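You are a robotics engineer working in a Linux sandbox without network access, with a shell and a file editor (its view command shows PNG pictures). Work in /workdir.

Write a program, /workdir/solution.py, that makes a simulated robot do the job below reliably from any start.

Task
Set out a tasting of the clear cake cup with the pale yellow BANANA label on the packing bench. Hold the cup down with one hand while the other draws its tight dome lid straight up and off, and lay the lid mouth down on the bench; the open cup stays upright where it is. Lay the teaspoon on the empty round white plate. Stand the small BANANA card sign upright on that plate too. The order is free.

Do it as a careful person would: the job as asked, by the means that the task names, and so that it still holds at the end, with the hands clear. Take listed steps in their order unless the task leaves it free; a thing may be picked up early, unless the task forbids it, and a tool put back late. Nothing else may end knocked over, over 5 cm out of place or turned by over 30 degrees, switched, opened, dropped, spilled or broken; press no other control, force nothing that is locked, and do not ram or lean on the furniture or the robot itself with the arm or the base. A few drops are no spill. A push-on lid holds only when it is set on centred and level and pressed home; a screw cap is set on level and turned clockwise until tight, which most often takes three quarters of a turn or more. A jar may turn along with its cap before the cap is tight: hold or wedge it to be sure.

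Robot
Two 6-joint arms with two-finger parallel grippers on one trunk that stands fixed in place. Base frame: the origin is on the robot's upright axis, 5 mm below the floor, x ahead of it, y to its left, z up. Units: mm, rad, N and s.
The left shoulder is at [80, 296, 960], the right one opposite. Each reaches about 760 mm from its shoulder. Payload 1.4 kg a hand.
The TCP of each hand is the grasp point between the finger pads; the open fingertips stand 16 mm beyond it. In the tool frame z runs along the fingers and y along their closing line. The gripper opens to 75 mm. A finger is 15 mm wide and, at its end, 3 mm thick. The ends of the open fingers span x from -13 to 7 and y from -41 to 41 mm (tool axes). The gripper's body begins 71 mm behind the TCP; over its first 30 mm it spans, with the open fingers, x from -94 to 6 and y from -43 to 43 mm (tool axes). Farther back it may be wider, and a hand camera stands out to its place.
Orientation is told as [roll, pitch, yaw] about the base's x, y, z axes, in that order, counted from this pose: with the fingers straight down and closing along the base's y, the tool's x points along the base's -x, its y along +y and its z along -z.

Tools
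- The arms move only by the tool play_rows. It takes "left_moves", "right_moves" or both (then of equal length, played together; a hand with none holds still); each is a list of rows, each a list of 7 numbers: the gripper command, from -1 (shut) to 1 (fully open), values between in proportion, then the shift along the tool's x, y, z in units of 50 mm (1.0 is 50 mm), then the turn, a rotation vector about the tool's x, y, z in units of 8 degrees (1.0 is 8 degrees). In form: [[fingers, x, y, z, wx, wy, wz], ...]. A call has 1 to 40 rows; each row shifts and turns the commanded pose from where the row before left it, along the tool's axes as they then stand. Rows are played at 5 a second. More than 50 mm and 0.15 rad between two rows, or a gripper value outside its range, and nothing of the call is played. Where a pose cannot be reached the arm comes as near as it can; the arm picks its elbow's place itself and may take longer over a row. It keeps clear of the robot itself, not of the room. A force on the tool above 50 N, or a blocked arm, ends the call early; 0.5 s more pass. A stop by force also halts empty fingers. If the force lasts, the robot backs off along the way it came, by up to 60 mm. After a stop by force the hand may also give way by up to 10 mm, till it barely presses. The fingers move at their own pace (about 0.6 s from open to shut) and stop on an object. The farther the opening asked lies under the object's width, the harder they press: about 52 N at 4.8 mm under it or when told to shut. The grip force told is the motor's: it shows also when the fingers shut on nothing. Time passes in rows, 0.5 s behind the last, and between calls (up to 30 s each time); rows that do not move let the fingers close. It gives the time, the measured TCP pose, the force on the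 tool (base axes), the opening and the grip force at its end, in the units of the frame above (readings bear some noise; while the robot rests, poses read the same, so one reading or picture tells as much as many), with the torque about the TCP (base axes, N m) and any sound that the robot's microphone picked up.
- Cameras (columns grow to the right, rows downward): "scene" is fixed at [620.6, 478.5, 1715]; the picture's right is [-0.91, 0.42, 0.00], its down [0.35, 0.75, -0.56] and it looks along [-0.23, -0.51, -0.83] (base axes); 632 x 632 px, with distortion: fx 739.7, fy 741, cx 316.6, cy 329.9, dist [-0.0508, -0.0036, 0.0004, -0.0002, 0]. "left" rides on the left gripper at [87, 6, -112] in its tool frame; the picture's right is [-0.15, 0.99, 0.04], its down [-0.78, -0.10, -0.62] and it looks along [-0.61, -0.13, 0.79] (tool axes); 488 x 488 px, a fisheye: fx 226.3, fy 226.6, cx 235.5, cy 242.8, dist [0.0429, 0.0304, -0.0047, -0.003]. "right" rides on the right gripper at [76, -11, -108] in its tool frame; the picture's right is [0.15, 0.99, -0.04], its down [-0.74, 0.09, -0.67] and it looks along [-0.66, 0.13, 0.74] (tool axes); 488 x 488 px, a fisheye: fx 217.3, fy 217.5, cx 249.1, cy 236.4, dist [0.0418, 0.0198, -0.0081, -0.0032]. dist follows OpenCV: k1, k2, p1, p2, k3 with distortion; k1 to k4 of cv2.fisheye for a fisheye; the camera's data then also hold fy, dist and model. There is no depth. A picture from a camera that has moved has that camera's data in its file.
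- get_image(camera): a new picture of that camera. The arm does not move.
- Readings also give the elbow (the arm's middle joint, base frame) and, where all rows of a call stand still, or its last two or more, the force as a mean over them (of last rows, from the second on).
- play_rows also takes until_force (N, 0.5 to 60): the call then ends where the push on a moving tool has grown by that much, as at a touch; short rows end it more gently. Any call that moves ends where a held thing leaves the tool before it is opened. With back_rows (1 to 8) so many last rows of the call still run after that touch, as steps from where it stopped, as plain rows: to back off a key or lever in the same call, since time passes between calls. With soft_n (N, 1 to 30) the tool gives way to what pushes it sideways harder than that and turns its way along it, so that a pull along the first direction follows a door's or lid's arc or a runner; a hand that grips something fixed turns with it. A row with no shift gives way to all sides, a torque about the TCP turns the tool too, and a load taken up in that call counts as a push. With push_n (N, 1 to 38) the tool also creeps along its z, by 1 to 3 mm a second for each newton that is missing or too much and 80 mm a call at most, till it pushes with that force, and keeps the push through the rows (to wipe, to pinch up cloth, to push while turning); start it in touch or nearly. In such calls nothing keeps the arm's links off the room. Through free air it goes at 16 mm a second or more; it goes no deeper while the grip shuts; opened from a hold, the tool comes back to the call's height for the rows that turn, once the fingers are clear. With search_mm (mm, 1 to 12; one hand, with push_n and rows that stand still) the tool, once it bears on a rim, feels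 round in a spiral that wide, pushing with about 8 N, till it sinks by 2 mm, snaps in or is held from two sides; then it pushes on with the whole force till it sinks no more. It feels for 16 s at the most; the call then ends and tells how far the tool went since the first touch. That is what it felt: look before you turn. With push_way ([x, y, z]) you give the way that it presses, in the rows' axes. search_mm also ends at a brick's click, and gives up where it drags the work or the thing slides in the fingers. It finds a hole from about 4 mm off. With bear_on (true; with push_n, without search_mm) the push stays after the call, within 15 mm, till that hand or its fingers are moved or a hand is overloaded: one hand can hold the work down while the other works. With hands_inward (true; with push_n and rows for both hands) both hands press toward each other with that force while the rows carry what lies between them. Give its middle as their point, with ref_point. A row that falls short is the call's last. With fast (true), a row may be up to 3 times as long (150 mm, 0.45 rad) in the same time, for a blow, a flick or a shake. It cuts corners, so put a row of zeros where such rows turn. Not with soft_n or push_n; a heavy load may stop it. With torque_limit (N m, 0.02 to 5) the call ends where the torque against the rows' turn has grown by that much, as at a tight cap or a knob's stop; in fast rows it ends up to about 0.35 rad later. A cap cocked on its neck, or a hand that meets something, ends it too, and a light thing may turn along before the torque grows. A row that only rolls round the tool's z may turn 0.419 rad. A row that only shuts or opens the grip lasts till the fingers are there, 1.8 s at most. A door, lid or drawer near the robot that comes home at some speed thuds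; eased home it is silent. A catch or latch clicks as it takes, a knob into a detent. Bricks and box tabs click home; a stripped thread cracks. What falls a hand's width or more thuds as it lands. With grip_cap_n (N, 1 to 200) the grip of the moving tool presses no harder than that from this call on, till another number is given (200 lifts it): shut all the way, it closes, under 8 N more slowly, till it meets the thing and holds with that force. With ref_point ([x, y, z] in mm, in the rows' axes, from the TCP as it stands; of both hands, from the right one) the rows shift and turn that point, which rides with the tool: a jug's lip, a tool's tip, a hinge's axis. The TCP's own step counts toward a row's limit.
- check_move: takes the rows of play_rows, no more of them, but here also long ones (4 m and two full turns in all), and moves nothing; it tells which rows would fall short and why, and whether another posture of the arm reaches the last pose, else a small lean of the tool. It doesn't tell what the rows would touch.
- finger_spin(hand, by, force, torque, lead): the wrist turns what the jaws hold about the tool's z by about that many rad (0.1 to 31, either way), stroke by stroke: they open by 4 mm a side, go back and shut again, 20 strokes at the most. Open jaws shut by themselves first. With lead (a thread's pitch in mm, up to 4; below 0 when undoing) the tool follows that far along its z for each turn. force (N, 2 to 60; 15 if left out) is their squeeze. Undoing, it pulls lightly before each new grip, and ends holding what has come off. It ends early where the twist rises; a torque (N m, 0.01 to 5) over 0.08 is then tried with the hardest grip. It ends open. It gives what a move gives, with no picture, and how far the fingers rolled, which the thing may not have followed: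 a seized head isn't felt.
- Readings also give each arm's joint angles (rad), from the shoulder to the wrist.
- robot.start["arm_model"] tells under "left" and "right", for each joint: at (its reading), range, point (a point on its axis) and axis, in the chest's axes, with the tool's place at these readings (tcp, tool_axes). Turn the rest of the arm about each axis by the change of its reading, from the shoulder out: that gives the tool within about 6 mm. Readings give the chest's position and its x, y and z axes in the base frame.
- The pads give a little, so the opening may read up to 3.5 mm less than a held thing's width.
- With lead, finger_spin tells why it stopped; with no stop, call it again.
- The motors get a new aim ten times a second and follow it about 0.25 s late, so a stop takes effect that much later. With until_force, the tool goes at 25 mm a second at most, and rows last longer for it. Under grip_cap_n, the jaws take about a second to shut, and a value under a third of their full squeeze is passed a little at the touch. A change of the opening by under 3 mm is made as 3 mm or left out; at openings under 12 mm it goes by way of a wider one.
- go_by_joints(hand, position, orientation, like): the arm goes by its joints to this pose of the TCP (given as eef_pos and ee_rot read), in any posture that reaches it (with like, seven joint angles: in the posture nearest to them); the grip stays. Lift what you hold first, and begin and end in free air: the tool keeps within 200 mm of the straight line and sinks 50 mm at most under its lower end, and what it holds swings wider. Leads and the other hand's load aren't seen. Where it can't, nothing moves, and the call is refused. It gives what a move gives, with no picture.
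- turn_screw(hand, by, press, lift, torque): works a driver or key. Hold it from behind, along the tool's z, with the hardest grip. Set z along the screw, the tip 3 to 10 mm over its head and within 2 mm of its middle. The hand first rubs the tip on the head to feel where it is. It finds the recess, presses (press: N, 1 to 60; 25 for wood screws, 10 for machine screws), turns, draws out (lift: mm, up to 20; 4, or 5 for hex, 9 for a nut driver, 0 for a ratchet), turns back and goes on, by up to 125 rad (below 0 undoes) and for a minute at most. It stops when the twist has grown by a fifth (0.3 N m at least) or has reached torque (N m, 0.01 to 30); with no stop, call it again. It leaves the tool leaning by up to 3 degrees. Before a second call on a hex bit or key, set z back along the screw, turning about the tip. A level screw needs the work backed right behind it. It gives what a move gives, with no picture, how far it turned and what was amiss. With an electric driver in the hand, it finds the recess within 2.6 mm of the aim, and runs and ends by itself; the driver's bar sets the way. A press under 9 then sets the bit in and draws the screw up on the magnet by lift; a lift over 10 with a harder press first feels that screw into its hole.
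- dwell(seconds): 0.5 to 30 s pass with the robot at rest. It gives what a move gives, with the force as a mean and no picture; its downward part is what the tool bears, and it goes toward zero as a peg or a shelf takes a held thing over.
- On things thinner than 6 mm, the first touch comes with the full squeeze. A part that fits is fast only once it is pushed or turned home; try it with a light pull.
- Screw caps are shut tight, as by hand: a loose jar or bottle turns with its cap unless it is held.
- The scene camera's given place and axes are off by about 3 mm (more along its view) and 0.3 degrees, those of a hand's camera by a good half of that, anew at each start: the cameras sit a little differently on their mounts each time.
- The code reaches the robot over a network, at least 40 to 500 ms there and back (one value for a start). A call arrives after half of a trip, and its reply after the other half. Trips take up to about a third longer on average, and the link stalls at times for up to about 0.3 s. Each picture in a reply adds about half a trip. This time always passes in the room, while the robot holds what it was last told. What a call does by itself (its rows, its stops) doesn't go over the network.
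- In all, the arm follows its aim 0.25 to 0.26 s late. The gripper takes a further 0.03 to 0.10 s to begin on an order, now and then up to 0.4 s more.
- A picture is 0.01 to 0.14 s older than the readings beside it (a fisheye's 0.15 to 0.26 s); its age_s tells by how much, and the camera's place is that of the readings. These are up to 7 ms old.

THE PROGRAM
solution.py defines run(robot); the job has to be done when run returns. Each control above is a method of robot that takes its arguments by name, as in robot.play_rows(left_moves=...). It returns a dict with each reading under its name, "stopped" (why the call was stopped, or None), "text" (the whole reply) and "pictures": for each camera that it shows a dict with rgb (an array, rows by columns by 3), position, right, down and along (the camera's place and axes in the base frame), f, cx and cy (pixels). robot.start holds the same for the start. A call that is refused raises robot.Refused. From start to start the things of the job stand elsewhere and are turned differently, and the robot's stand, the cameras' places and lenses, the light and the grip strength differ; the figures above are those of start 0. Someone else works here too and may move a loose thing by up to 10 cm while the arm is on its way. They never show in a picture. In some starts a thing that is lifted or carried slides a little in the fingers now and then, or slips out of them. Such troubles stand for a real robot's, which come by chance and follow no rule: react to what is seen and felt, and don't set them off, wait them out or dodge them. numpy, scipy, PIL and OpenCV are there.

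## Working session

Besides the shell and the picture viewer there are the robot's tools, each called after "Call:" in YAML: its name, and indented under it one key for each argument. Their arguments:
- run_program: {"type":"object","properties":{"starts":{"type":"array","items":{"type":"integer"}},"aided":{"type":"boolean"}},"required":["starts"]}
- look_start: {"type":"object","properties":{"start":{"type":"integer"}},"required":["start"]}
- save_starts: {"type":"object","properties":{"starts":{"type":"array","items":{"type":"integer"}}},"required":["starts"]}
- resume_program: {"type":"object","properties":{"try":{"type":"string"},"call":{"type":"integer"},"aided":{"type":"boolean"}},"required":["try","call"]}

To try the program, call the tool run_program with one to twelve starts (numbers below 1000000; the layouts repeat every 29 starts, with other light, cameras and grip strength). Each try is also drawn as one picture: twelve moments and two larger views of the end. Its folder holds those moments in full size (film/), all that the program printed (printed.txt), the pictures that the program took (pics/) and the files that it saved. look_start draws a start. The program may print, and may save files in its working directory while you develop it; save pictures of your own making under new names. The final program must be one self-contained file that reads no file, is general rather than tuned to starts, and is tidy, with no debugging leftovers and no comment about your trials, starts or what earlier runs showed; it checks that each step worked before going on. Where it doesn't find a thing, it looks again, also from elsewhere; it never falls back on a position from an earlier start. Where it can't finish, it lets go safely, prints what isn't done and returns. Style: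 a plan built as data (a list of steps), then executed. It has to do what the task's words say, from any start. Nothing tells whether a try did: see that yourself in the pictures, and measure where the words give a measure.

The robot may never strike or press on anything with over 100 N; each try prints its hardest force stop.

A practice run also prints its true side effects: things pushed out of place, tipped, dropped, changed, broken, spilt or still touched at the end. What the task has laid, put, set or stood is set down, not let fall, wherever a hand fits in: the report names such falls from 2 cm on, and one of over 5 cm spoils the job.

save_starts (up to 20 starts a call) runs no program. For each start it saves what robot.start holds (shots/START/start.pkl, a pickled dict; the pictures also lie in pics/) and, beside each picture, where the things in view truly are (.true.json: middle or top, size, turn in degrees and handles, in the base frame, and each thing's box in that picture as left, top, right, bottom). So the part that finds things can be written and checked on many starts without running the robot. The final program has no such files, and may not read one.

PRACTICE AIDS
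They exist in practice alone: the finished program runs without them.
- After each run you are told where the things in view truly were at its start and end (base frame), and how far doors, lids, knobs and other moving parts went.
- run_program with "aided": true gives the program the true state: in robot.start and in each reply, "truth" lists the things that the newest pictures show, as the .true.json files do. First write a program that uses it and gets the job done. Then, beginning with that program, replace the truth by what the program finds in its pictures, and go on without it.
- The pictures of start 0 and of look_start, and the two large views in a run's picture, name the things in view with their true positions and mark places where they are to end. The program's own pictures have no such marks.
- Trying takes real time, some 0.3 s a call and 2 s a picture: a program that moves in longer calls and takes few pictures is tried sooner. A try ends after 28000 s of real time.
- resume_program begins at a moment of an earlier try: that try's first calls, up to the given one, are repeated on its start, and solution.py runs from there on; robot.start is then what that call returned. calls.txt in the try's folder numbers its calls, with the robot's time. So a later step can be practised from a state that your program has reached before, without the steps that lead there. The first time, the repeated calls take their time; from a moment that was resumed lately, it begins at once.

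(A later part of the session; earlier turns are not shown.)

```bash
cd /workdir && wc -l src/* && cat dev/mk.sh && cat src/50_arms.py
```

```text
   11 src/00_head.py
  195 src/10_geometry.py
   96 src/20_camera.py
  118 src/30_fit.py
  173 src/35_shapes.py
   78 src/40_find.py
  156 src/50_arms.py
   67 src/60_bench.py
  137 src/65_survey.py
  121 src/70_transfer.py
   82 src/75_handle.py
  100 src/80_lid.py
  159 src/85_open.py
   54 src/90_plan.py
 1547 total
#!/bin/bash
# usage: mk.sh [experiment.py]
cd /workdir
if [ -n "$1" ]; then cat src/[0-9]*.py dev/dbg.py dev/$1 > solution.py; else cat src/[0-9]*.py > solution.py; fi
python3 -m py_compile solution.py && wc -l solution.py


# ---------------------------------------------------------------- moving the arms

FULL_OPENING = 75.0
FULL_SQUEEZE = 200.0
ROWS_PER_CALL = 40
NO_LOAD = np.zeros((0, 3))


class Setback(Exception):
    """A step did not go as it should."""


class Slip(Setback):
    """What a hand held has left it."""


class Body:
    """The robot with its newest readings."""

    def __init__(self, robot):
        self.robot = robot
        self.readings = robot.start
        self.sounds = ''
        self.left, self.right = self.arms = Arm(self, 'left'), Arm(self, 'right')

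    def play(self, paths, **options):
        """Plays equally long lists of commanded poses, one for each arm that moves."""
        moves = {f'{arm.side}_moves': arm.rows(path) for arm, path in paths.items()}
        try:
            self.readings = self.robot.play_rows(**moves, **options)
        except self.robot.Refused as refusal:
            raise Setback(f'a move was refused: {refusal}') from refusal
        stopped = self.readings['stopped']
        self.sounds += str(self.readings.get('heard') or '')
        for arm in self.arms:
            fell_short = any(key.startswith(f'{arm.side} hand out of reach') for key in self.readings)
            arm.command = arm.pose if stopped or fell_short else paths.get(arm, [arm.command])[-1]
            if stopped and 'left the tool' in stopped and f'({arm.side} hand)' in stopped:
                arm.load = NO_LOAD
        if stopped:
            raise (Slip if 'left the tool' in stopped else Setback)(f'a move was stopped: {stopped}')

    def sweep(self, aims, rows):
        """Moves the arms' commanded poses together, in at least so many rows."""
        aims = {arm: reachable(arm.side, aim) for arm, aim in aims.items()}
        rows = max(rows, 1 + int(np.max([np.divide(arm.command.gap(aim), (30, 6)) for arm, aim in aims.items()])))
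        self.play({arm: [arm.command.toward(aim, (k + 1) / rows) for k in range(rows)] for arm, aim in aims.items()})

    def view(self, camera):
        view = View(self.robot.get_image(camera=camera)['pictures'][camera])
        for arm in self.arms:
            own = arm.side == camera
            for part in hand_parts(arm.width)[:3 if own else None]:
                view.hide(arm.pose.place(part), 3 if own else 8)
        return view


class Arm:
    def __init__(self, body, side):
        self.body, self.side = body, side
        self.command = self.pose
        self.opening = self.width
        self.load = NO_LOAD  # points on what it carries, in tool axes
        self.loaded_at = None

    def reading(self, name):
        return self.body.readings[f'{self.side}_{name}']

    @property
    def pose(self):
        axes = Rotation.from_euler('xyz', self.reading('ee_rot')).as_matrix() @ np.diag([-1, 1, -1])
        return Pose(self.reading('eef_pos'), axes)

    @property
    def width(self):
        return self.reading('width')

    def view(self):
        return self.body.view(self.side)

    def rows(self, path):
        fingers = float(np.clip(2 * self.opening / FULL_OPENING - 1, -1, 1))
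        steps = [before.inverse() @ after for before, after in zip([self.command] + path, path)]
        return [[fingers, *(step.p / 50).tolist(), *(np.degrees(to_rotvec(step.R)) / 8).tolist()] for step in steps]

    def follow(self, way, pace):
        """Moves the commanded pose through the given ones, by at most `pace` mm a row."""
        way = [self.command] + way
        gaps = np.array([a.gap(b) for a, b in zip(way, way[1:])])
        marks = np.r_[0, np.cumsum(np.maximum(gaps[:, 0] / pace, gaps[:, 1] / min(7.5, pace / 2)) + 1e-6)]
        stops = np.interp(np.linspace(0, marks[-1], int(np.ceil(marks[-1])) + 1)[1:], marks, np.arange(len(way)))
        legs = np.minimum(stops.astype(int), len(way) - 2)
        path = [way[leg].toward(way[leg + 1], stop - leg) for leg, stop in zip(legs, stops)]
        for first in range(0, len(path), ROWS_PER_CALL):
            self.body.play({self: path[first:first + ROWS_PER_CALL]})

    def glide(self, target, pace=10.0):
        """Goes straight to a pose, allowing for the lag that the joints have now."""
        aim = Pose(self.command.p + target.p - self.pose.p, target.R @ self.pose.R.T @ self.command.R)
        self.follow([reachable(self.side, aim)], pace)

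    def reach(self, target, within=1.5, pace=10.0, nudges=8):
        """Goes to a pose and nudges the sticking joints till the readings show it there (mm and degrees)."""
        if slack(self.side, target) < -40:
            raise Setback(f'a place is beyond the {self.side} arm')
        if max(self.pose.gap(target)) > 8:
            self.glide(target, pace)
        per_degree = np.radians([1, 1, 1, *np.degrees([1, 1, 1])])[:, None]
        for _ in range(nudges):
            if max(self.pose.gap(target)) < within or norm(self.reading('wrist_force')) > 20:
                break
            if norm(self.command.p - self.pose.p) > 45:
                self.follow([self.pose], pace)
                raise Setback(f'something is in the way of the {self.side} hand')
            joints = within_limits(joints_for(self.side, self.command))
            slopes = jacobian(self.side, joints) * per_degree
            miss = np.r_[target.p - self.pose.p, np.degrees(to_rotvec(target.R @ self.pose.R.T))]
            nudge = np.linalg.solve(slopes.T @ slopes + 0.25 * np.eye(6), slopes.T @ miss)
            self.follow([tool_pose(self.side, within_limits(joints + 0.85 * nudge))], pace)

    def travel(self, target, floor, pace=35.0):
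        """Swings to a pose by the joints, raised at the shoulder so that hand and load pass above `floor(points)`."""
        ends = [within_limits(joints_for(self.side, pose)) for pose in (self.command, target)]
        joints = np.linspace(*ends, 25)
        lifts = np.arange(40.0)[:, None] * np.array([0, -1, 0, 0, 0, 0])
        points = tool_pose(self.side, joints[:, None] + lifts).place(np.r_[hand_points(self.width), self.load])
        needed = np.argmax(np.all(points[..., 2] >= floor(points), -1), 1)
        arch = np.minimum(np.maximum.accumulate(needed), np.maximum.accumulate(needed[::-1])[::-1])
        joints = joints + lifts[arch]
        joints = np.r_[np.linspace(ends[0], joints[0], 6), joints, np.linspace(joints[-1], ends[1], 6)]
        self.follow([tool_pose(self.side, q) for q in joints], pace)

    def touch_down(self, target):
        """Lowers the hand toward a pose, and a little beyond if need be, till it stops sinking."""
        heights = [self.pose.p[2]]
        while len(heights) < 18 and heights[-1] > target.p[2] - 25:
            drift = np.clip(0.4 * (target.p - self.pose.p), -1, 1)
            self.follow([self.command.shifted((drift[0], drift[1], -3.5))], 3.5)
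            heights.append(self.pose.p[2])
            slack_taken_up = heights[0] - heights[-1] > 4 or len(heights) > 7
            if slack_taken_up and len(heights) > 2 and heights[-3] - heights[-1] < 2:
                return heights
        return heights

    def grip(self, opening, squeeze=FULL_SQUEEZE):
        self.opening = opening
        with suppress(Slip):
            self.body.play({self: [self.command] * 2}, grip_cap_n=squeeze)

    def carry(self, thing, held):
        self.load, self.loaded_at = held.inverse().place(thing.solid[::1 + len(thing.solid) // 40]), self.pose

    def budge(self, shift, pace=5.0):
        self.follow([self.command.shifted(shift)], pace)
```

```bash
cd /workdir && cat src/85_open.py src/90_plan.py
```

```text
# ---------------------------------------------------------------- opening the cup

def approach(bench, arm, thing, grasp):
    """Brings the hand to where a grasp on the cup or the lid begins. Returns the pose as this hand sees it."""
    station = backed(grasp, 45, 35)
    arm.travel(bench.poses[thing] @ station, bench.low_road)
    return close_in(arm, thing, bench.poses[thing], [station])


def holds_lid(arm):
    return arm.width > CROWN_WIDTH - 2.5


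def pinch_crown(bench, arm, thing, pinch):
    """The fingers start low on the dome and ride up to the crown's edge. Returns the pose as this hand sees it."""
    arm.opening = FULL_OPENING
    pose = approach(bench, arm, thing, pinch)
    for depth in (5, 7.5, 3.5):
        pose = close_in(arm, thing, pose, [backed(pinch, 5, 9)])
        arm.reach(pose @ pinch.raised(-depth), within=1.2, nudges=5)
        say('  at', arm.side, (pose @ pinch).inverse().place(arm.pose.p), slack(arm.side, pose @ pinch).round())
        arm.grip(CROWN_WIDTH - 5, 3)
        arm.budge(-8 * UP)
        arm.grip(CROWN_WIDTH - 8)
        if holds_lid(arm):
            return pose
        arm.grip(FULL_OPENING)
    raise Setback('the fingers find no hold on the lid')


def leave_lid(arm):
    arm.load = NO_LOAD
    arm.grip(FULL_OPENING)
    arm.follow([arm.command.raised(30), backed(arm.command, 40, 75)], 10)


def easiest_pinch(bench, arm, poses):
    """A grip on the crown that suits the arm with the lid at all of these poses."""
    corner, down = combinations(CORNERS, (20, 27, 34))
    pinches = crown_grip(corner, down)
    costs = sum(pinch_costs(bench, arm, pose @ pinches) for pose in poses) + down
    if np.isinf(costs.min()):
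        raise Setback('the lid is out of reach')
    return pinches[np.argmin(costs)]


def nudge_cup(bench, arm, nudge):
    """Slides and turns the shut cup by its lid."""
    cup = bench.poses[CUP]
    seen = pinch_crown(bench, arm, CUP, easiest_pinch(bench, arm, [cup, cup @ nudge]))
    bench.poses[CUP] = cup @ nudge
    arm.budge(6 * UP)
    arm.reach(Pose(seen.p, cup.R) @ nudge @ Pose(seen.p, cup.R).inverse() @ arm.pose, within=2, pace=4, nudges=4)
    leave_lid(arm)


def pull_apart(body, plan):
    """Holds the cup down and draws the lid up ever harder, till it pops.

    The hands lean on each other for friction, and more so whenever the hold slips. The holding hand gives way to that,
    lest it spring forward at the pop and shove the cup far.
    """
    holder, puller = plan.holder, plan.puller
    at_rest, gripping = {arm: arm.command for arm in body.arms}, holder.opening > 0
    ahead, aside, height = way_of(holder.pose), np.cross(UP, way_of(puller.pose)), puller.pose.p[2]
    lever = holder.pose.place((0, 0, 16)) - puller.pose.place((5, 0, 10))

    def exert(rows):
        drawing, give = pull * UP - lean * ahead, 1.5 * (lean - 3) * aside * gripping
        aims = {puller: straining(puller.side, at_rest[puller], drawing, np.cross(lever, drawing)),
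                holder: straining(holder.side, at_rest[holder], (lean - 2) * ahead - 0.45 * pull * UP)}
        with suppress(Slip):
            body.sweep({arm: aim.shifted(give) for arm, aim in aims.items()}, rows)

    def clasp():
        if gripping:
            holder.grip(64, lean + 2)
            holder.opening = max(holder.width - 3.5, 64)

    def slip():
        return puller.pose.p[2] - holder.pose.p[2] - holder.width

    lean, pull = 3, 0
    p0, h0 = puller.pose.p, holder.pose.p
    with suppress(Setback):
        exert(6)
        clasp()
        while 'pop' not in body.sounds and pull < 26 and lean < (14 if gripping else 24) and puller.pose.p[2] < height + 25:
            before = slip()
            exert(2)
            if slip() < before + 1.5:
                lean, pull = lean + 0.5 * (not gripping), pull + 0.5
            elif 'pop' not in body.sounds:
                say('   slip', lean, pull, np.int32([(puller.pose.p - p0)[2], (holder.pose.p - h0)[2]]), holder.width)
                lean += 1
                clasp()
    say('   end', lean, pull, 'P', np.int32(puller.pose.p - p0), 'H', np.int32(holder.pose.p - h0), holder.width, puller.width, body.sounds)
    with suppress(Slip):
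        body.sweep({puller: at_rest[puller].raised(70 * ('pop' in body.sounds)), holder: backed(at_rest[holder], 10)}, 12)
    holder.grip(FULL_OPENING * gripping)
    holder.follow([backed(holder.command, 35, 15), backed(holder.command, 70, 70)], 12)


def draw_lid(body, bench, plan):
    holder, puller = plan.holder, plan.puller
    holder.opening = FULL_OPENING if holder is body.left else 0
    cup = approach(bench, holder, CUP, plan.hold)
    pinch_crown(bench, puller, CUP, plan.pinch)
    cup = close_in(holder, CUP, cup, [backed(plan.hold, 45, 35), backed(plan.hold, 20, 2)], within=1.5)
    holder.reach(cup @ plan.hold, within=1.2, nudges=4)
    puller.carry(LID, plan.pinch)
    pull_apart(body, plan)
    if 'pop' not in body.sounds:
        puller.load = NO_LOAD
        raise Setback('the lid did not come off')
    bench.lid_is_off = True
    bench.poses[LID] = bench.poses[OPEN_CUP] = bench.poses.pop(CUP)
    holder.travel(PARKED[holder.side], bench.high_road)


def lay_lid(bench, arm, spot):
    """The lid's far edge lands first; under a light grip it then swings level."""
    if not holds_lid(arm):
        arm.load = NO_LOAD
        raise Slip('the lid has slipped out of the fingers')
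    final = spot @ LAYING
    arm.travel(final.raised(45), bench.low_road, pace=15)
    arm.reach(final.raised(35), within=4, nudges=3)
    arm.touch_down(final)
    arm.grip(CROWN_WIDTH - 8, 6)
    arm.budge(-6 * UP)
    arm.budge(14 * UP)
    bench.poses[LID] = spot
    leave_lid(arm)


def open_cup(body, bench):
    """The right arm's reach is tight, so the plan goes by where its own camera sees the cup."""
    plan = plan_opening(body, bench, bench.poses[CUP].p)
    seen = approach(bench, body.right, CUP, plan.pinch if plan.puller is body.right else plan.hold)
    plan, bench.cup_home = plan_opening(body, bench, seen.p), bench.cup_home or bench.poses[CUP]
    if max(plan.nudge.gap(Pose())) > 1:
        body.right.travel(PARKED['right'], bench.low_road)
        nudge_cup(bench, body.left, plan.nudge)
    spot = spot_for_lid(bench, plan.puller, seen.p)
    draw_lid(body, bench, plan)
    lay_lid(bench, plan.puller, spot)


def move_lid(body, bench):
    """Takes a lid that has fallen back onto the cup to the bench."""
    arm, lid = body.left, bench.poses[LID]
    spot, pinch = spot_for_lid(bench, arm, lid.p), easiest_pinch(bench, arm, [lid])
    pinch_crown(bench, arm, LID, pinch)
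    arm.carry(LID, pinch)
    arm.budge(55 * UP)
    lay_lid(bench, arm, spot)


# ---------------------------------------------------------------- the plan

Step = namedtuple('Step', 'text things action is_done')
ATTEMPTS = 5


def is_on_plate(thing, bench):
    return thing in bench.poses and norm((bench.poses[thing].p - bench.poses[PLATE].p)[:2]) < 0.7 * PLATE_RADIUS


def is_open(bench):
    return bench.lid_is_off and OPEN_CUP in bench.poses


def lid_is_laid(bench):
    return LID in bench.poses and bench.poses[LID].p[2] < bench.level - LID_MOUTH / 2


PLAN = [
    Step('lay the teaspoon on the plate', {SPOON}, partial(put_on_plate, SPOON), partial(is_on_plate, SPOON)),
    Step('draw the lid off the banana cake cup', {CUP, OPEN_CUP}, open_cup, is_open),
    Step('lay the lid mouth down on the bench', {LID}, move_lid, lid_is_laid),
    Step('stand the sign on the plate', {SIGN}, partial(put_on_plate, SIGN), partial(is_on_plate, SIGN)),
]


def carry_out(step, body, bench):
    """Acts and looks in turn, till the step shows as done."""
    if not step.things & bench.certain:
        survey(body, bench, step.things)
    for _ in range(ATTEMPTS):
        if step.is_done(bench):
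            return
        if not step.things & bench.poses.keys():
            print(f'Cannot {step.text}: it is not to be seen from any lookout.')
            return
        try:
            step.action(body, bench)
        except Setback as setback:
            print(f'While trying to {step.text}: {setback}.')
            let_go(body, bench)
        survey(body, bench, step.things)


def run(robot):
    body, bench = Body(robot), Bench()
    for arm in body.arms:
        arm.follow([arm.command.raised(max(bench.level + CLUTTER_HEIGHT - arm.pose.p[2], 0))], 35)
    for step in PLAN:
        carry_out(step, body, bench)
    for step in PLAN:
        print(f'{"Done" if step.is_done(bench) else "NOT done"}: {step.text}.')
```

```bash
cd /workdir && cat src/80_lid.py src/75_handle.py src/70_transfer.py; cat dev/p1.py; cat dev/dbg.py; cat dev/r.py
```

```text
# ---------------------------------------------------------------- planning how to open the cup

# The cup and its lid are wider than the hands open. Both have ten flats, one of them under the label. One hand pinches
# the lid at the edge of its crown while the other holds the cup's wall. A cup that is just beyond the right arm, or
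# turned the wrong way, first gets a nudge. The nudge, the hold and the pinch are poses in the cup's axes.
Opening = namedtuple('Opening', 'cost nudge holder hold puller pinch')
CORNERS = np.arange(18, 360, 36)
CROWN_HEIGHT, CROWN_WIDTH = 91.5, 54.5
SHOVE = 25  # how far the holding hand pushes the cup as the lid lets go


def crown_grip(way, down):
    return upright((0, 0, 0), way) @ Pose((7, 0, CROWN_HEIGHT), pointing(0, down)) @ Pose((-5, 0, -16))


LAYING = crown_grip(0, 31)


def way_of(pose):
    return unit(pose.R[..., 2] * (1, 1, 0))


def backed(pose, back, up=0.0):
    return pose.shifted(UP * up - way_of(pose) * back)


def hand_costs(bench, costs, poses):
    """Adds the cost of crowding to those of the poses that can be reached."""
    reached = np.isfinite(costs)
    costs[reached] += 0.5 * bench.crowding(poses[reached].place(hand_points(FULL_OPENING)), [CUP, OPEN_CUP, LID])
    return costs


def pinch_costs(bench, arm, poses):
    return hand_costs(bench, strain(arm, backed(poses, -3, 10)), poses)


def hold_costs(bench, arm, poses):
    spare = slack(arm.side, poses)
    return hand_costs(bench, np.where(spare > -4, 4 * np.maximum(7 - spare, 0), np.inf), poses)


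def corner_holds(body, bench, cups):
    """The left hand grips the wall across a corner."""
    off, down, lean = combinations((-5, 0, 5), (42, 46, 52), (-7, 0, 7))
    axes, low = turn('x', lean) @ pointing(0, down, 180), np.array([0, 5, 10])
    holds = upright((0, 0, 0), CORNERS[:, None] + off) @ Pose((-29, 0, 42), axes) @ Pose((-3, 0, -16))
    pinches = crown_grip(CORNERS[:, None] + 108, 19 - low)
    holding = hold_costs(bench, body.left, cups @ holds) + np.abs(lean) + 2 * np.abs(off) + np.abs(down - 46) / 2
    pinching = pinch_costs(bench, body.right, cups @ pinches) + low / 2
    return body.left, holds, holding, body.right, pinches, pinching


def fingertip_holds(body, bench, cups):
    """The stretched right arm's shut fingertips bear on a flat: a weaker hold, but one that reaches farther."""
    down = np.array([4, 9])
    holds = upright((0, 0, 0), CORNERS[:, None] + 90) @ Pose((-48, 0, 45), pointing(0, down, -90)) @ Pose((3, 0, -16))
    pinches = crown_grip(CORNERS[:, None], 20)
    wrist_yaw = joints_for('right', cups @ holds)[..., 4]
    holding = hold_costs(bench, body.right, cups @ holds) + 45 + down + np.abs(wrist_yaw - 7) / 2
    return body.right, holds, holding, body.left, pinches, pinch_costs(bench, body.left, cups @ pinches)


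def plan_opening(body, bench, place):
    """The easiest way to open the cup, if it stands at this place, that keeps it near where it first stood."""
    cup, noted = Pose(place, bench.poses[CUP].R), bench.poses[CUP]
    home = (bench.cup_home or noted).shifted(place - noted.p)
    x, y, turns = combinations(np.arange(-32, 17, 8), np.arange(-32, 33, 8), np.arange(-18, 19, 3))
    cups, slide = upright(place + vector(x, y, 0), cup.yaw + turns), np.hypot(x, y)

    def straying(places):
        return np.maximum(norm(places - home.p) - 25, 0) ** 2 / 5

    nudging = 14 * (slide + np.abs(turns) > 0) + slide / 2 + np.abs(turns) / 4
    nudging += straying(cups.p) + np.maximum(np.abs(wrap(cups.yaw - home.yaw)) - 15, 0) ** 2 / 2
    options = []
    for scheme in (corner_holds, fingertip_holds):
        holder, holds, holding, puller, pinches, pinching = scheme(body, bench, cups[:, None, None])
        holding += straying(cups.p[:, None, None] + SHOVE * way_of(cups[:, None, None] @ holds))
        costs = holding.min(2) + pinching.min(2) + nudging[:, None]
        k, corner = np.unravel_index(np.argmin(costs), costs.shape)
        options.append(Opening(costs[k, corner], cup.inverse() @ cups[k], holder, holds[corner, np.argmin(holding[k, corner])],
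                               puller, pinches[corner, np.argmin(pinching[k, corner])]))
    plan = min(options, key=lambda option: option.cost)
    if np.isinf(plan.cost):
        raise Setback('the two hands cannot both reach the cup')
    return plan


def spot_for_lid(bench, arm, near):
    """The lid's pose on a bare place, turned the way that the hand should come."""
    places, costs = bare_places(bench, LID, LID_RADIUS)
    ways = azimuth(places - SHOULDER[arm.side])[:, None] + np.arange(-45, 46, 15)
    spots = upright(places[:, None] - UP * LID_MOUTH, ways)
    costs = (costs + norm(places - near) / 6)[:, None] + awkwardness(bench, arm, spots @ LAYING, FULL_OPENING, [LID])
    if not np.isfinite(costs).any():
        raise Setback('there is no bare place for the lid within reach')
    return spots[np.unravel_index(np.argmin(costs), costs.shape)]


# ---------------------------------------------------------------- taking and setting down

def track(view, thing, pose):
    """Where a thing that is expected at about this pose shows in a view; None if it doesn't."""
    best, sight = thing.fit(view, pose, 6), pose.p - view.camera.p
    if best.quality < thing.least_quality + 0.1:
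        across = unit(np.cross(sight, UP))
        offsets = 0.09 * heading(np.arange(0, 360, 60))[:, :2] @ np.array([across * norm(sight), np.cross(sight, across)])
        best = max(best, *(thing.fit(view, pose.shifted(offset), 6) for offset in offsets), key=lambda seen: seen.quality)
    return best.pose if best.quality > thing.least_quality and thing.colours(view, best.pose) > 0.3 else None


def close_in(arm, thing, pose, stations, within=2.5):
    """Takes the hand through poses told in the thing's axes, steering by its camera. Returns the thing's pose as seen."""
    for station in stations:
        arm.reach(pose @ station, within)
        pose = track(arm.view(), thing, pose)
        if pose is None:
            raise Setback(f'the {thing.name} is not where it was')
    return pose


def take(bench, thing, plan):
    arm, pose, how = plan.arm, bench.poses[thing], HANDLING[thing]
    arm.opening = how.opening
    arm.travel(pose @ vantage(thing, plan.grasp), bench.high_road)
    pose = close_in(arm, thing, pose, [vantage(thing, plan.grasp)])
    if thing is SPOON:
        pose = close_in(arm, thing, pose, [short_of(plan.grasp, 35)])
        arm.reach(pose @ plan.grasp.raised(10))
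        arm.touch_down(pose @ plan.grasp)
    else:
        arm.reach(pose @ short_of(plan.grasp, 45), within=4)
        arm.reach(pose @ plan.grasp, within=2.5)
    arm.grip(0)
    if arm.width < THINNEST:
        raise Setback(f'the fingers missed the {thing.name}')
    del bench.poses[thing]
    arm.carry(thing, plan.held)
    arm.budge(55 * UP, 8)


def release(arm):
    arm.load = NO_LOAD
    arm.grip(min(arm.width + 22, FULL_OPENING))
    arm.follow([arm.command.raised(20), short_of(arm.command, 55).raised(20)], 10)


def set_down(bench, thing, plan):
    arm, plate = plan.arm, bench.poses[PLATE]
    final = plate.inverse() @ plan.spot @ plan.held
    arm.travel(plate @ final.raised(35), bench.high_road if thing is SPOON else bench.low_road, pace=20)
    if bench.over_plate(plan.spot.p):
        plate = close_in(arm, PLATE, plate, [final.raised(35), final.raised(20)])
    arm.grip(0, HANDLING[thing].gentle)
    arm.reach(plate @ final.raised(14))
    arm.touch_down(plate @ final)
    bench.poses[thing] = plan.spot
    release(arm)


def put_on_plate(thing, body, bench):
    plan = plan_transfer(body.arms, bench, thing)
    if np.isinf(plan.cost):
        raise Setback(f'no hand can take the {thing.name}')
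    take(bench, thing, plan)
    set_down(bench, thing, plan)


def let_go(body, bench):
    """Puts back what a hand still carries, and takes both hands up and away."""
    for arm in reversed(body.arms):
        with suppress(Setback):
            if len(arm.load):
                arm.travel(arm.loaded_at.raised(30), bench.low_road, pace=20)
                arm.reach(arm.loaded_at.raised(15))
                arm.touch_down(arm.loaded_at)
        with suppress(Setback):
            if arm.pose.p[2] < bench.level + CLUTTER_HEIGHT + 30:
                release(arm)


# ---------------------------------------------------------------- planning the spoon's and the sign's way to the plate

PAD = np.array([-3.0, 0.0, 8.0])
HAND_CAMERA = np.array([82.0, 0.0, -110.0])
THINNEST = 1.2

# A thing is pinched at one of its `points`, the likeliest first, in the plane through its x axis that leans by `lean`;
# the fingers may meet that plane up to `play` degrees aslant. It is set down with a `gentle` squeeze, at one of the
# `offsets` from the plate's middle.
Handling = namedtuple('Handling', 'points lean play opening gentle offsets')
HANDLING = {SPOON: Handling(vector((-5, 12, -25, -42), 0, 10), 0, 20, 34, 6, (44,)),
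            SIGN: Handling(vector((0, -20, 20), -4, 35), SIGN_LEAN, 36, 48, 20, (12, 18, 24, 30))}
Transfer = namedtuple('Transfer', 'cost arm grasp held spot')


def short_of(poses, mm):
    """The poses from which the hand comes down to these, halfway between straight down and along its fingers."""
    return poses.shifted(mm * unit(UP - poses.R[..., 2]))


def vantage(thing, grasps):
    """From where the hand looks before it grasps. The sign shows poorly edge-on, so it is viewed from its front."""
    stations = short_of(grasps, 65)
    lacking = np.maximum(85 - (stations.place(HAND_CAMERA) - SIGN_CARD.mean(0)) @ SIGN_FRONT, 0) * (thing is SIGN)
    return stations.shifted(lacking[..., None] * SIGN_FRONT)


def strain(arm, poses):
    """A cost that grows as the joints near their limits, and is infinite out of reach."""
    spare = slack(arm.side, poses)
    return np.where(spare > 0, np.maximum(22 - spare, 0) ** 2 / 12, np.inf)


def awkwardness(bench, arm, poses, opening, ignored):
    """The cost of working at each pose: strain there and on the way in, crowding, and nearness to the top."""
    cost = strain(arm, poses) + 0.3 * strain(arm, short_of(poses, 60))
    reached = np.isfinite(cost)
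    headroom = poses[reached].place(np.concatenate(hand_parts(opening)[2:]))[..., 2].min(-1) - bench.level
    headroom -= PLATE_HEIGHT * (PLATE in ignored)
    cost[reached] += bench.crowding(poses[reached].place(hand_points(opening)), ignored)
    cost[reached] += np.where(headroom > 6, np.maximum(30 - headroom, 0), np.inf)
    return cost


def grasps_of(thing, skews=(0,), slants=(0,)):
    """Hand poses on a thing, with their costs: a row for each way of holding it, a column for each way of meeting it."""
    how = HANDLING[thing]
    point, side, down = combinations(np.arange(len(how.points)), (0, 180), np.arange(30, 151, 5))
    skew, slant = combinations(skews, slants)
    aligned = Pose(R=turn('z', side) @ pointing(0, down)) @ Pose(-PAD)
    met = Pose(how.points[point, None], turn('z', skew) @ turn('x', slant * how.play - how.lean))
    holding = (down - 90) ** 2 / 80 + norm(how.points[point] - how.points[0]) ** 2 / 25
    return met @ aligned[:, None], holding[:, None] + skew ** 2 / 20 + 70 * slant ** 2


def plan_transfer(arms, bench, thing):
    """The easiest way to take a thing to the plate, or else to a spot from which the rest of the way is easy."""
    opening, (held, _) = HANDLING[thing].opening, grasps_of(thing)
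    grasps, grasp_costs = grasps_of(thing, np.arange(-50, 51, 10), np.linspace(-1, 1, 9))
    lookouts = bench.poses[thing] @ vantage(thing, grasps)
    grasp_costs += bench.crowding(lookouts.place(hand_points(opening)[::2]), [thing]) / 2
    taking = {arm: awkwardness(bench, arm, bench.poses[thing] @ grasps, opening, [thing]) + grasp_costs
              + np.maximum(-slack(arm.side, lookouts), 0) for arm in arms}

    def easiest(spots, leaving):
        costs = {arm: taking[arm].min(1) + leaving[arm].min(1) for arm in arms}
        arm = min(arms, key=lambda arm: costs[arm].min())
        k = np.argmin(costs[arm])
        return Transfer(costs[arm][k], arm, grasps[k, np.argmin(taking[arm][k])], held[k, 0], spots[np.argmin(leaving[arm][k])])

    spots, costs = spots_on_plate(bench, thing)
    serving = {arm: awkwardness(bench, arm, spots @ held, opening, [thing, PLATE]) + costs - costs.min() for arm in arms}
    direct = easiest(spots, serving)
    spots, costs = spots_on_the_way(bench, thing)
    if direct.cost < 150 or not len(costs):
        return direct
    regrasps, regrasp_costs = grasps_of(thing, (-40, -20, 0, 20, 40))
    onward = [(awkwardness(bench, arm, spots[:, None, None] @ regrasps, opening, [thing]) + regrasp_costs).min(2)
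              + serving[arm].min(1) for arm in arms]
    costs += np.min(onward, (0, 2)) + 30
    relayed = easiest(spots, {arm: awkwardness(bench, arm, spots @ held, opening, [thing]) + costs for arm in arms})
    return min(direct, relayed, key=lambda plan: plan.cost)


def ground_plan(thing):
    return around(thing.solid, 6)[0] * (1, 1, 0)


def spots_on_plate(bench, thing):
    """Poses beside the plate's middle, with a cost for nearing its rim or what is already on it.

    Lying crosswise costs too, as the hands could hardly set the other thing alongside.
    """
    yaw, side, offset = combinations(np.arange(0, 360, 10), (72, 90, 108, 252, 270, 288), HANDLING[thing].offsets)
    middle = bench.poses[PLATE].p
    spots = upright(middle + offset[:, None] * heading(yaw + side), yaw)
    extent = norm(spots.place(ground_plan(thing)) - middle).max(-1)
    costs = (extent - extent.min()) ** 2 / 3 + 40 * heading(yaw)[:, 1] ** 2
    for other in bench.poses.keys() & HANDLING.keys() - {thing}:
        gaps = spots.place(ground_plan(thing))[:, :, None] - bench.poses[other].place(ground_plan(other))
        costs += np.maximum(24 - norm(gaps[..., :2]).min((1, 2)), 0) ** 2 / 3
    return spots.raised(PLATE_FLOOR), costs


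def bare_places(bench, thing, radius):
    """Places on the top for a thing of this radius, with a cost for want of room."""
    room = cv2.distanceTransform(bench.bare.astype(np.uint8), cv2.DIST_L2, 5)[::3, ::3] * CELL
    places, room = bench.places[::3, ::3][room > radius], room[room > radius]
    nearby = places[:, None] + lathe((radius + 15, 0), (radius / 2, 0))[::4]
    return places, np.maximum(radius + 40 - room, 0) ** 2 / 10 + bench.crowding(nearby, [thing])


def spots_on_the_way(bench, thing):
    """Poses on the top, near both arms, at which a thing can be left to be taken anew."""
    places, costs = bare_places(bench, thing, 40)
    distances = np.sum([norm(places - shoulder) for shoulder in SHOULDER.values()], 0)
    place, yaw = combinations(np.argsort(costs + distances)[:75:3], np.arange(0, 360, 20))
    spots = upright(places[place], yaw)
    return spots, bench.crowding(spots.place(1.2 * ground_plan(thing)), [thing])

def run(robot):
    spy=Spy(robot); body=Body(spy); holder,puller=body.left,body.right; puller.opening=46.5; holder.opening=75
    at_rest={a:a.command for a in body.arms}; ahead=way_of(holder.pose); aside=np.cross(UP, way_of(puller.pose))
    lever = holder.pose.place((0, 0, 16)) - puller.pose.place((5, 0, 10)); p0,h0=puller.pose.p,holder.pose.p
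    def exert(rows):
        drawing, give = pull * (UP-0.2*way_of(at_rest[puller])) + lean * aside, 1.5 * (lean - 3) * aside
        aims = {puller: straining(puller.side, at_rest[puller], drawing, np.cross(lever, drawing)),
                holder: straining(holder.side, at_rest[holder], -(lean - 2) * aside - pull * (0.45*UP-0.2*way_of(at_rest[puller])))}
        with suppress(Slip): body.sweep({arm: aim.shifted(give) for arm, aim in aims.items()}, rows)
    def tell():
        say([(k,v) for k,v in body.readings.items() if 'reach' in k]) if any('reach' in k for k in body.readings) else 0; holder.view(); say(lean,pull,np.int32(puller.pose.p-p0),np.int32(holder.pose.p-h0),holder.width,puller.width,spy.tell(NC),body.sounds)
    lean,pull=3,0; exert(6); tell()
    for pull in range(2,20):
        lean=max(3,1.5*(pull-1)); exert(3); tell()
        if 'pop' in body.sounds or not holds_lid(puller): break
    say(spy.tell(NL)); body.view('scene'); spy.save()


# ---- DEV ONLY
import pickle, time
np.set_printoptions(precision=1, suppress=True, linewidth=200)
NC,NL,NS,NP,NG='banana cake cup','banana dome lid','teaspoon','side plate','banana sign'
NAME={CUP:NC,OPEN_CUP:NC,LID:NL,SPOON:NS,PLATE:NP,SIGN:NG}
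_print=print
def say(*a):
    with open('dbg.txt','a') as f: _print(*a,file=f)
SETBACKS=[6]
class Enough(BaseException): pass
def print(*a):
    if not a[0].startswith('Done'): say('>>',a[0].split(': ',1)[-1][:70] if a[0].startswith('While') else a[0])
    SETBACKS[0]-=a[0].startswith('While')
    if not SETBACKS[0]: raise Enough
SPY=[]
class Spy:
    def __init__(s, robot):
        s.r=robot; s.start=robot.start; s.Refused=robot.Refused; s.log=[]; s.truth={}; s.tag=''; s.n=0; s.moves=[]; s.th=NS
        s.take(robot.start); SPY.append(s)
    def take(s,d):
        if 'left_eef_pos' in d: s.last={k:v for k,v in d.items() if k not in('pictures','arm_model')}
        for t in d.get('truth',[]): s.truth[t['name']]=t
        return d
    def play_rows(s,**k):
        s.n+=1; d=s.take(s.r.play_rows(**k)); s.moves.append((s.n,k,s.last))
        if (d['stopped'] or d.get('heard')) and d.get('heard')!='pop': say('   !',s.n,str(d['stopped'])[15:62],d.get('heard'))
        return d
    def get_image(s,camera):
        s.n+=1; d=s.take(s.r.get_image(camera=camera)); s.log.append(dict(tag=s.tag,n=s.n,cam=camera,pic=d['pictures'][camera],read=s.last,truth=dict(s.truth))); return d
    def pose(s,n):
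        x=s.truth[n]; return upright(np.r_[x['centre'][:2],x['foot_top_z'][0]+(.5 if n==NC else -57 if n==NL else 0)],x['yaw']-(90 if n in(NC,NL) else 0))
    def tell(s,*names):
        return ' | '.join(f"{n.split()[-1]} {np.int32(s.truth[n]['centre'])} y{s.truth[n]['yaw']:.0f} t{s.truth[n]['tilt']}" for n in names if n in s.truth)
    def save(s): pickle.dump(s.log,open('log.pkl','wb')); pickle.dump(s.moves,open('moves.pkl','wb'))
def hook(name,before=None,after=None,tag=True):
    f=globals()[name]
    def g(*a,**k):
        if tag: SPY[0].tag=name
        if before: before(*a,**k)
        r=f(*a,**k)
        if after: after(r,*a,**k)
        return r
    globals()[name]=g
def _surveyed(r,body,bench,*a):
    s=SPY[0]; o=[]
    for th,p in bench.poses.items():
        t=s.pose(NAME[th]) if NAME[th] in s.truth else Pose()
        o.append('%s %d,%d'%(th.name.split()[-1][-5:],*(p.p-t.p)[:2].round())+(' z%d'%(p.p-t.p)[2] if th is PLATE else '' if th is OPEN_CUP else ' y%d'%wrap(p.yaw-t.yaw)))
    s.log[-1]['bench']={th.name:(p.p,p.R) for th,p in bench.poses.items()}
    say('survey',s.n,'; '.join(o))
def _dn(p): return -np.degrees(np.arcsin(p.R[2,2]))
hook('survey',after=_surveyed)
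hook('track',after=lambda r,view,thing,pose,*a,**k:SPY[0].log[-1].setdefault('tracks',[]).append((thing.name,(pose.p,pose.R),None if r is None else (r.p,r.R))),tag=False)
hook('take',before=lambda bench,th,plan:setattr(SPY[0],'th',NAME[th]) or say('take',SPY[0].n,th.name,plan.arm.side,'cost %.0f dn %.0f'%(plan.cost,_dn(plan.grasp)),'spot',plan.spot.p.round(),plan.spot.yaw.round()))
hook('set_down',before=lambda bench,th,plan:say('  w',plan.arm.width))
def _rel(arm):
    if SPY[0].truth and SPY[0].tag=='set_down': arm.view(); say('  release',SPY[0].n,arm.width,SPY[0].tell(SPY[0].th))
hook('release',before=_rel,tag=False)
def _open(body,bench,plan):
    SPY[0].c0=SPY[0].pose(NC) if SPY[0].truth else None
    say('open',SPY[0].n,plan.holder.side,'cost %.0f s%.0f t%.0f hold %.0f/%.0f pinch dn %.0f'%(plan.cost,norm(plan.nudge.p),plan.nudge.yaw,azimuth(way_of(bench.poses[CUP]@plan.hold)),_dn(plan.hold),_dn(plan.pinch)),SPY[0].tell(NC))
hook('draw_lid',before=_open)
hook('open_cup'); hook('move_lid'); hook('approach')
hook('nudge_cup',before=lambda *a:say('nudge',SPY[0].n,SPY[0].tell(NC)),after=lambda r,b,arm,n:SPY[0].truth and arm.view())
hook('pull_apart',before=lambda *a:say('  pull',SPY[0].n,SPY[0].tell(NC)),after=lambda r,body,plan:SPY[0].truth and (plan.holder.view(),say('  after',SPY[0].tell(NC))))
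hook('lay_lid',before=lambda bench,arm,spot:say('  lay',SPY[0].n,spot.p.round(),spot.yaw.round(),arm.width))
_run=run
def run(robot):
    spy=Spy(robot)
    try: _run(spy); say('END',spy.tell(NC,NL,NS,NG,NP))
    except Enough: say('ENOUGH')
    finally: spy.save()
import sys,glob,re
run=sys.argv[1] if len(sys.argv)>1 else sorted(glob.glob('/workdir/runs/*'))[-1].split('/')[-1][:3]
for d in sorted(glob.glob(f'/workdir/runs/{run}_*')):
    s=int(d.split('start')[-1]); o=[]; c0=None
    for l in open(d+'/dbg.txt'):
        l=l.rstrip(); m=re.search(r'cup \[ *(\d+) +(\d+) +\d+\] y(\S+) t(\d+)',l)
        if m:
            c=[int(x) for x in m.groups()]; c0=c0 or c; cup='(%d,%d)'%(c[0]-c0[0],c[1]-c0[1])+(' t%d'%c[3] if c[3]>3 else '')
        else: cup=''
        w=l.split()
        if l.startswith('survey'):
            for p in l.split(' ',2)[-1].split('; '):
                n=[int(x) for x in re.findall(r'-?\d+',p)]
                if len(n)>1 and (max(map(abs,n[:2]))>18 or (len(n)>2 and abs(n[2])>8)): o.append('S%s{%s}'%(w[1],p))
        elif l.startswith('take'): o.append('T%s %s %s c%s d%s'%(w[1],w[2][-5:],w[3][0],w[5],w[7]))
        elif l.startswith('  release'): o.append('rel w%s %s'%(w[2],w[-1]))
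        elif l.startswith('open'): o.append('O%s %s c%s %s %s %s'%(w[1],w[2][0],w[4],w[5],w[6],cup))
        elif l.startswith('   end'): o.append('L%s P%s w%s'%(w[1],w[2],l.split(']')[-1]))
        elif l.startswith('   slip'): o.append('slip')
        elif l.startswith('  after'): o.append(cup)
        elif l.startswith('>>'): o.append(l[:60])
        elif l.startswith('   !'): o.append('!'+w[1]+' '+w[-1])
        elif l.startswith('     '): o.append('?%s%s'%(w[-2][-5:],w[-1])) if float(w[-1])<0.3 else 0
        elif l.startswith('END'): o.append('END '+cup+' '+','.join(re.findall(r' t(\d+)',l)))
        elif l.startswith('ENOUGH'): o.append(l)
    print('%d[%d]:'%(s,s%29),'; '.join(o))
```

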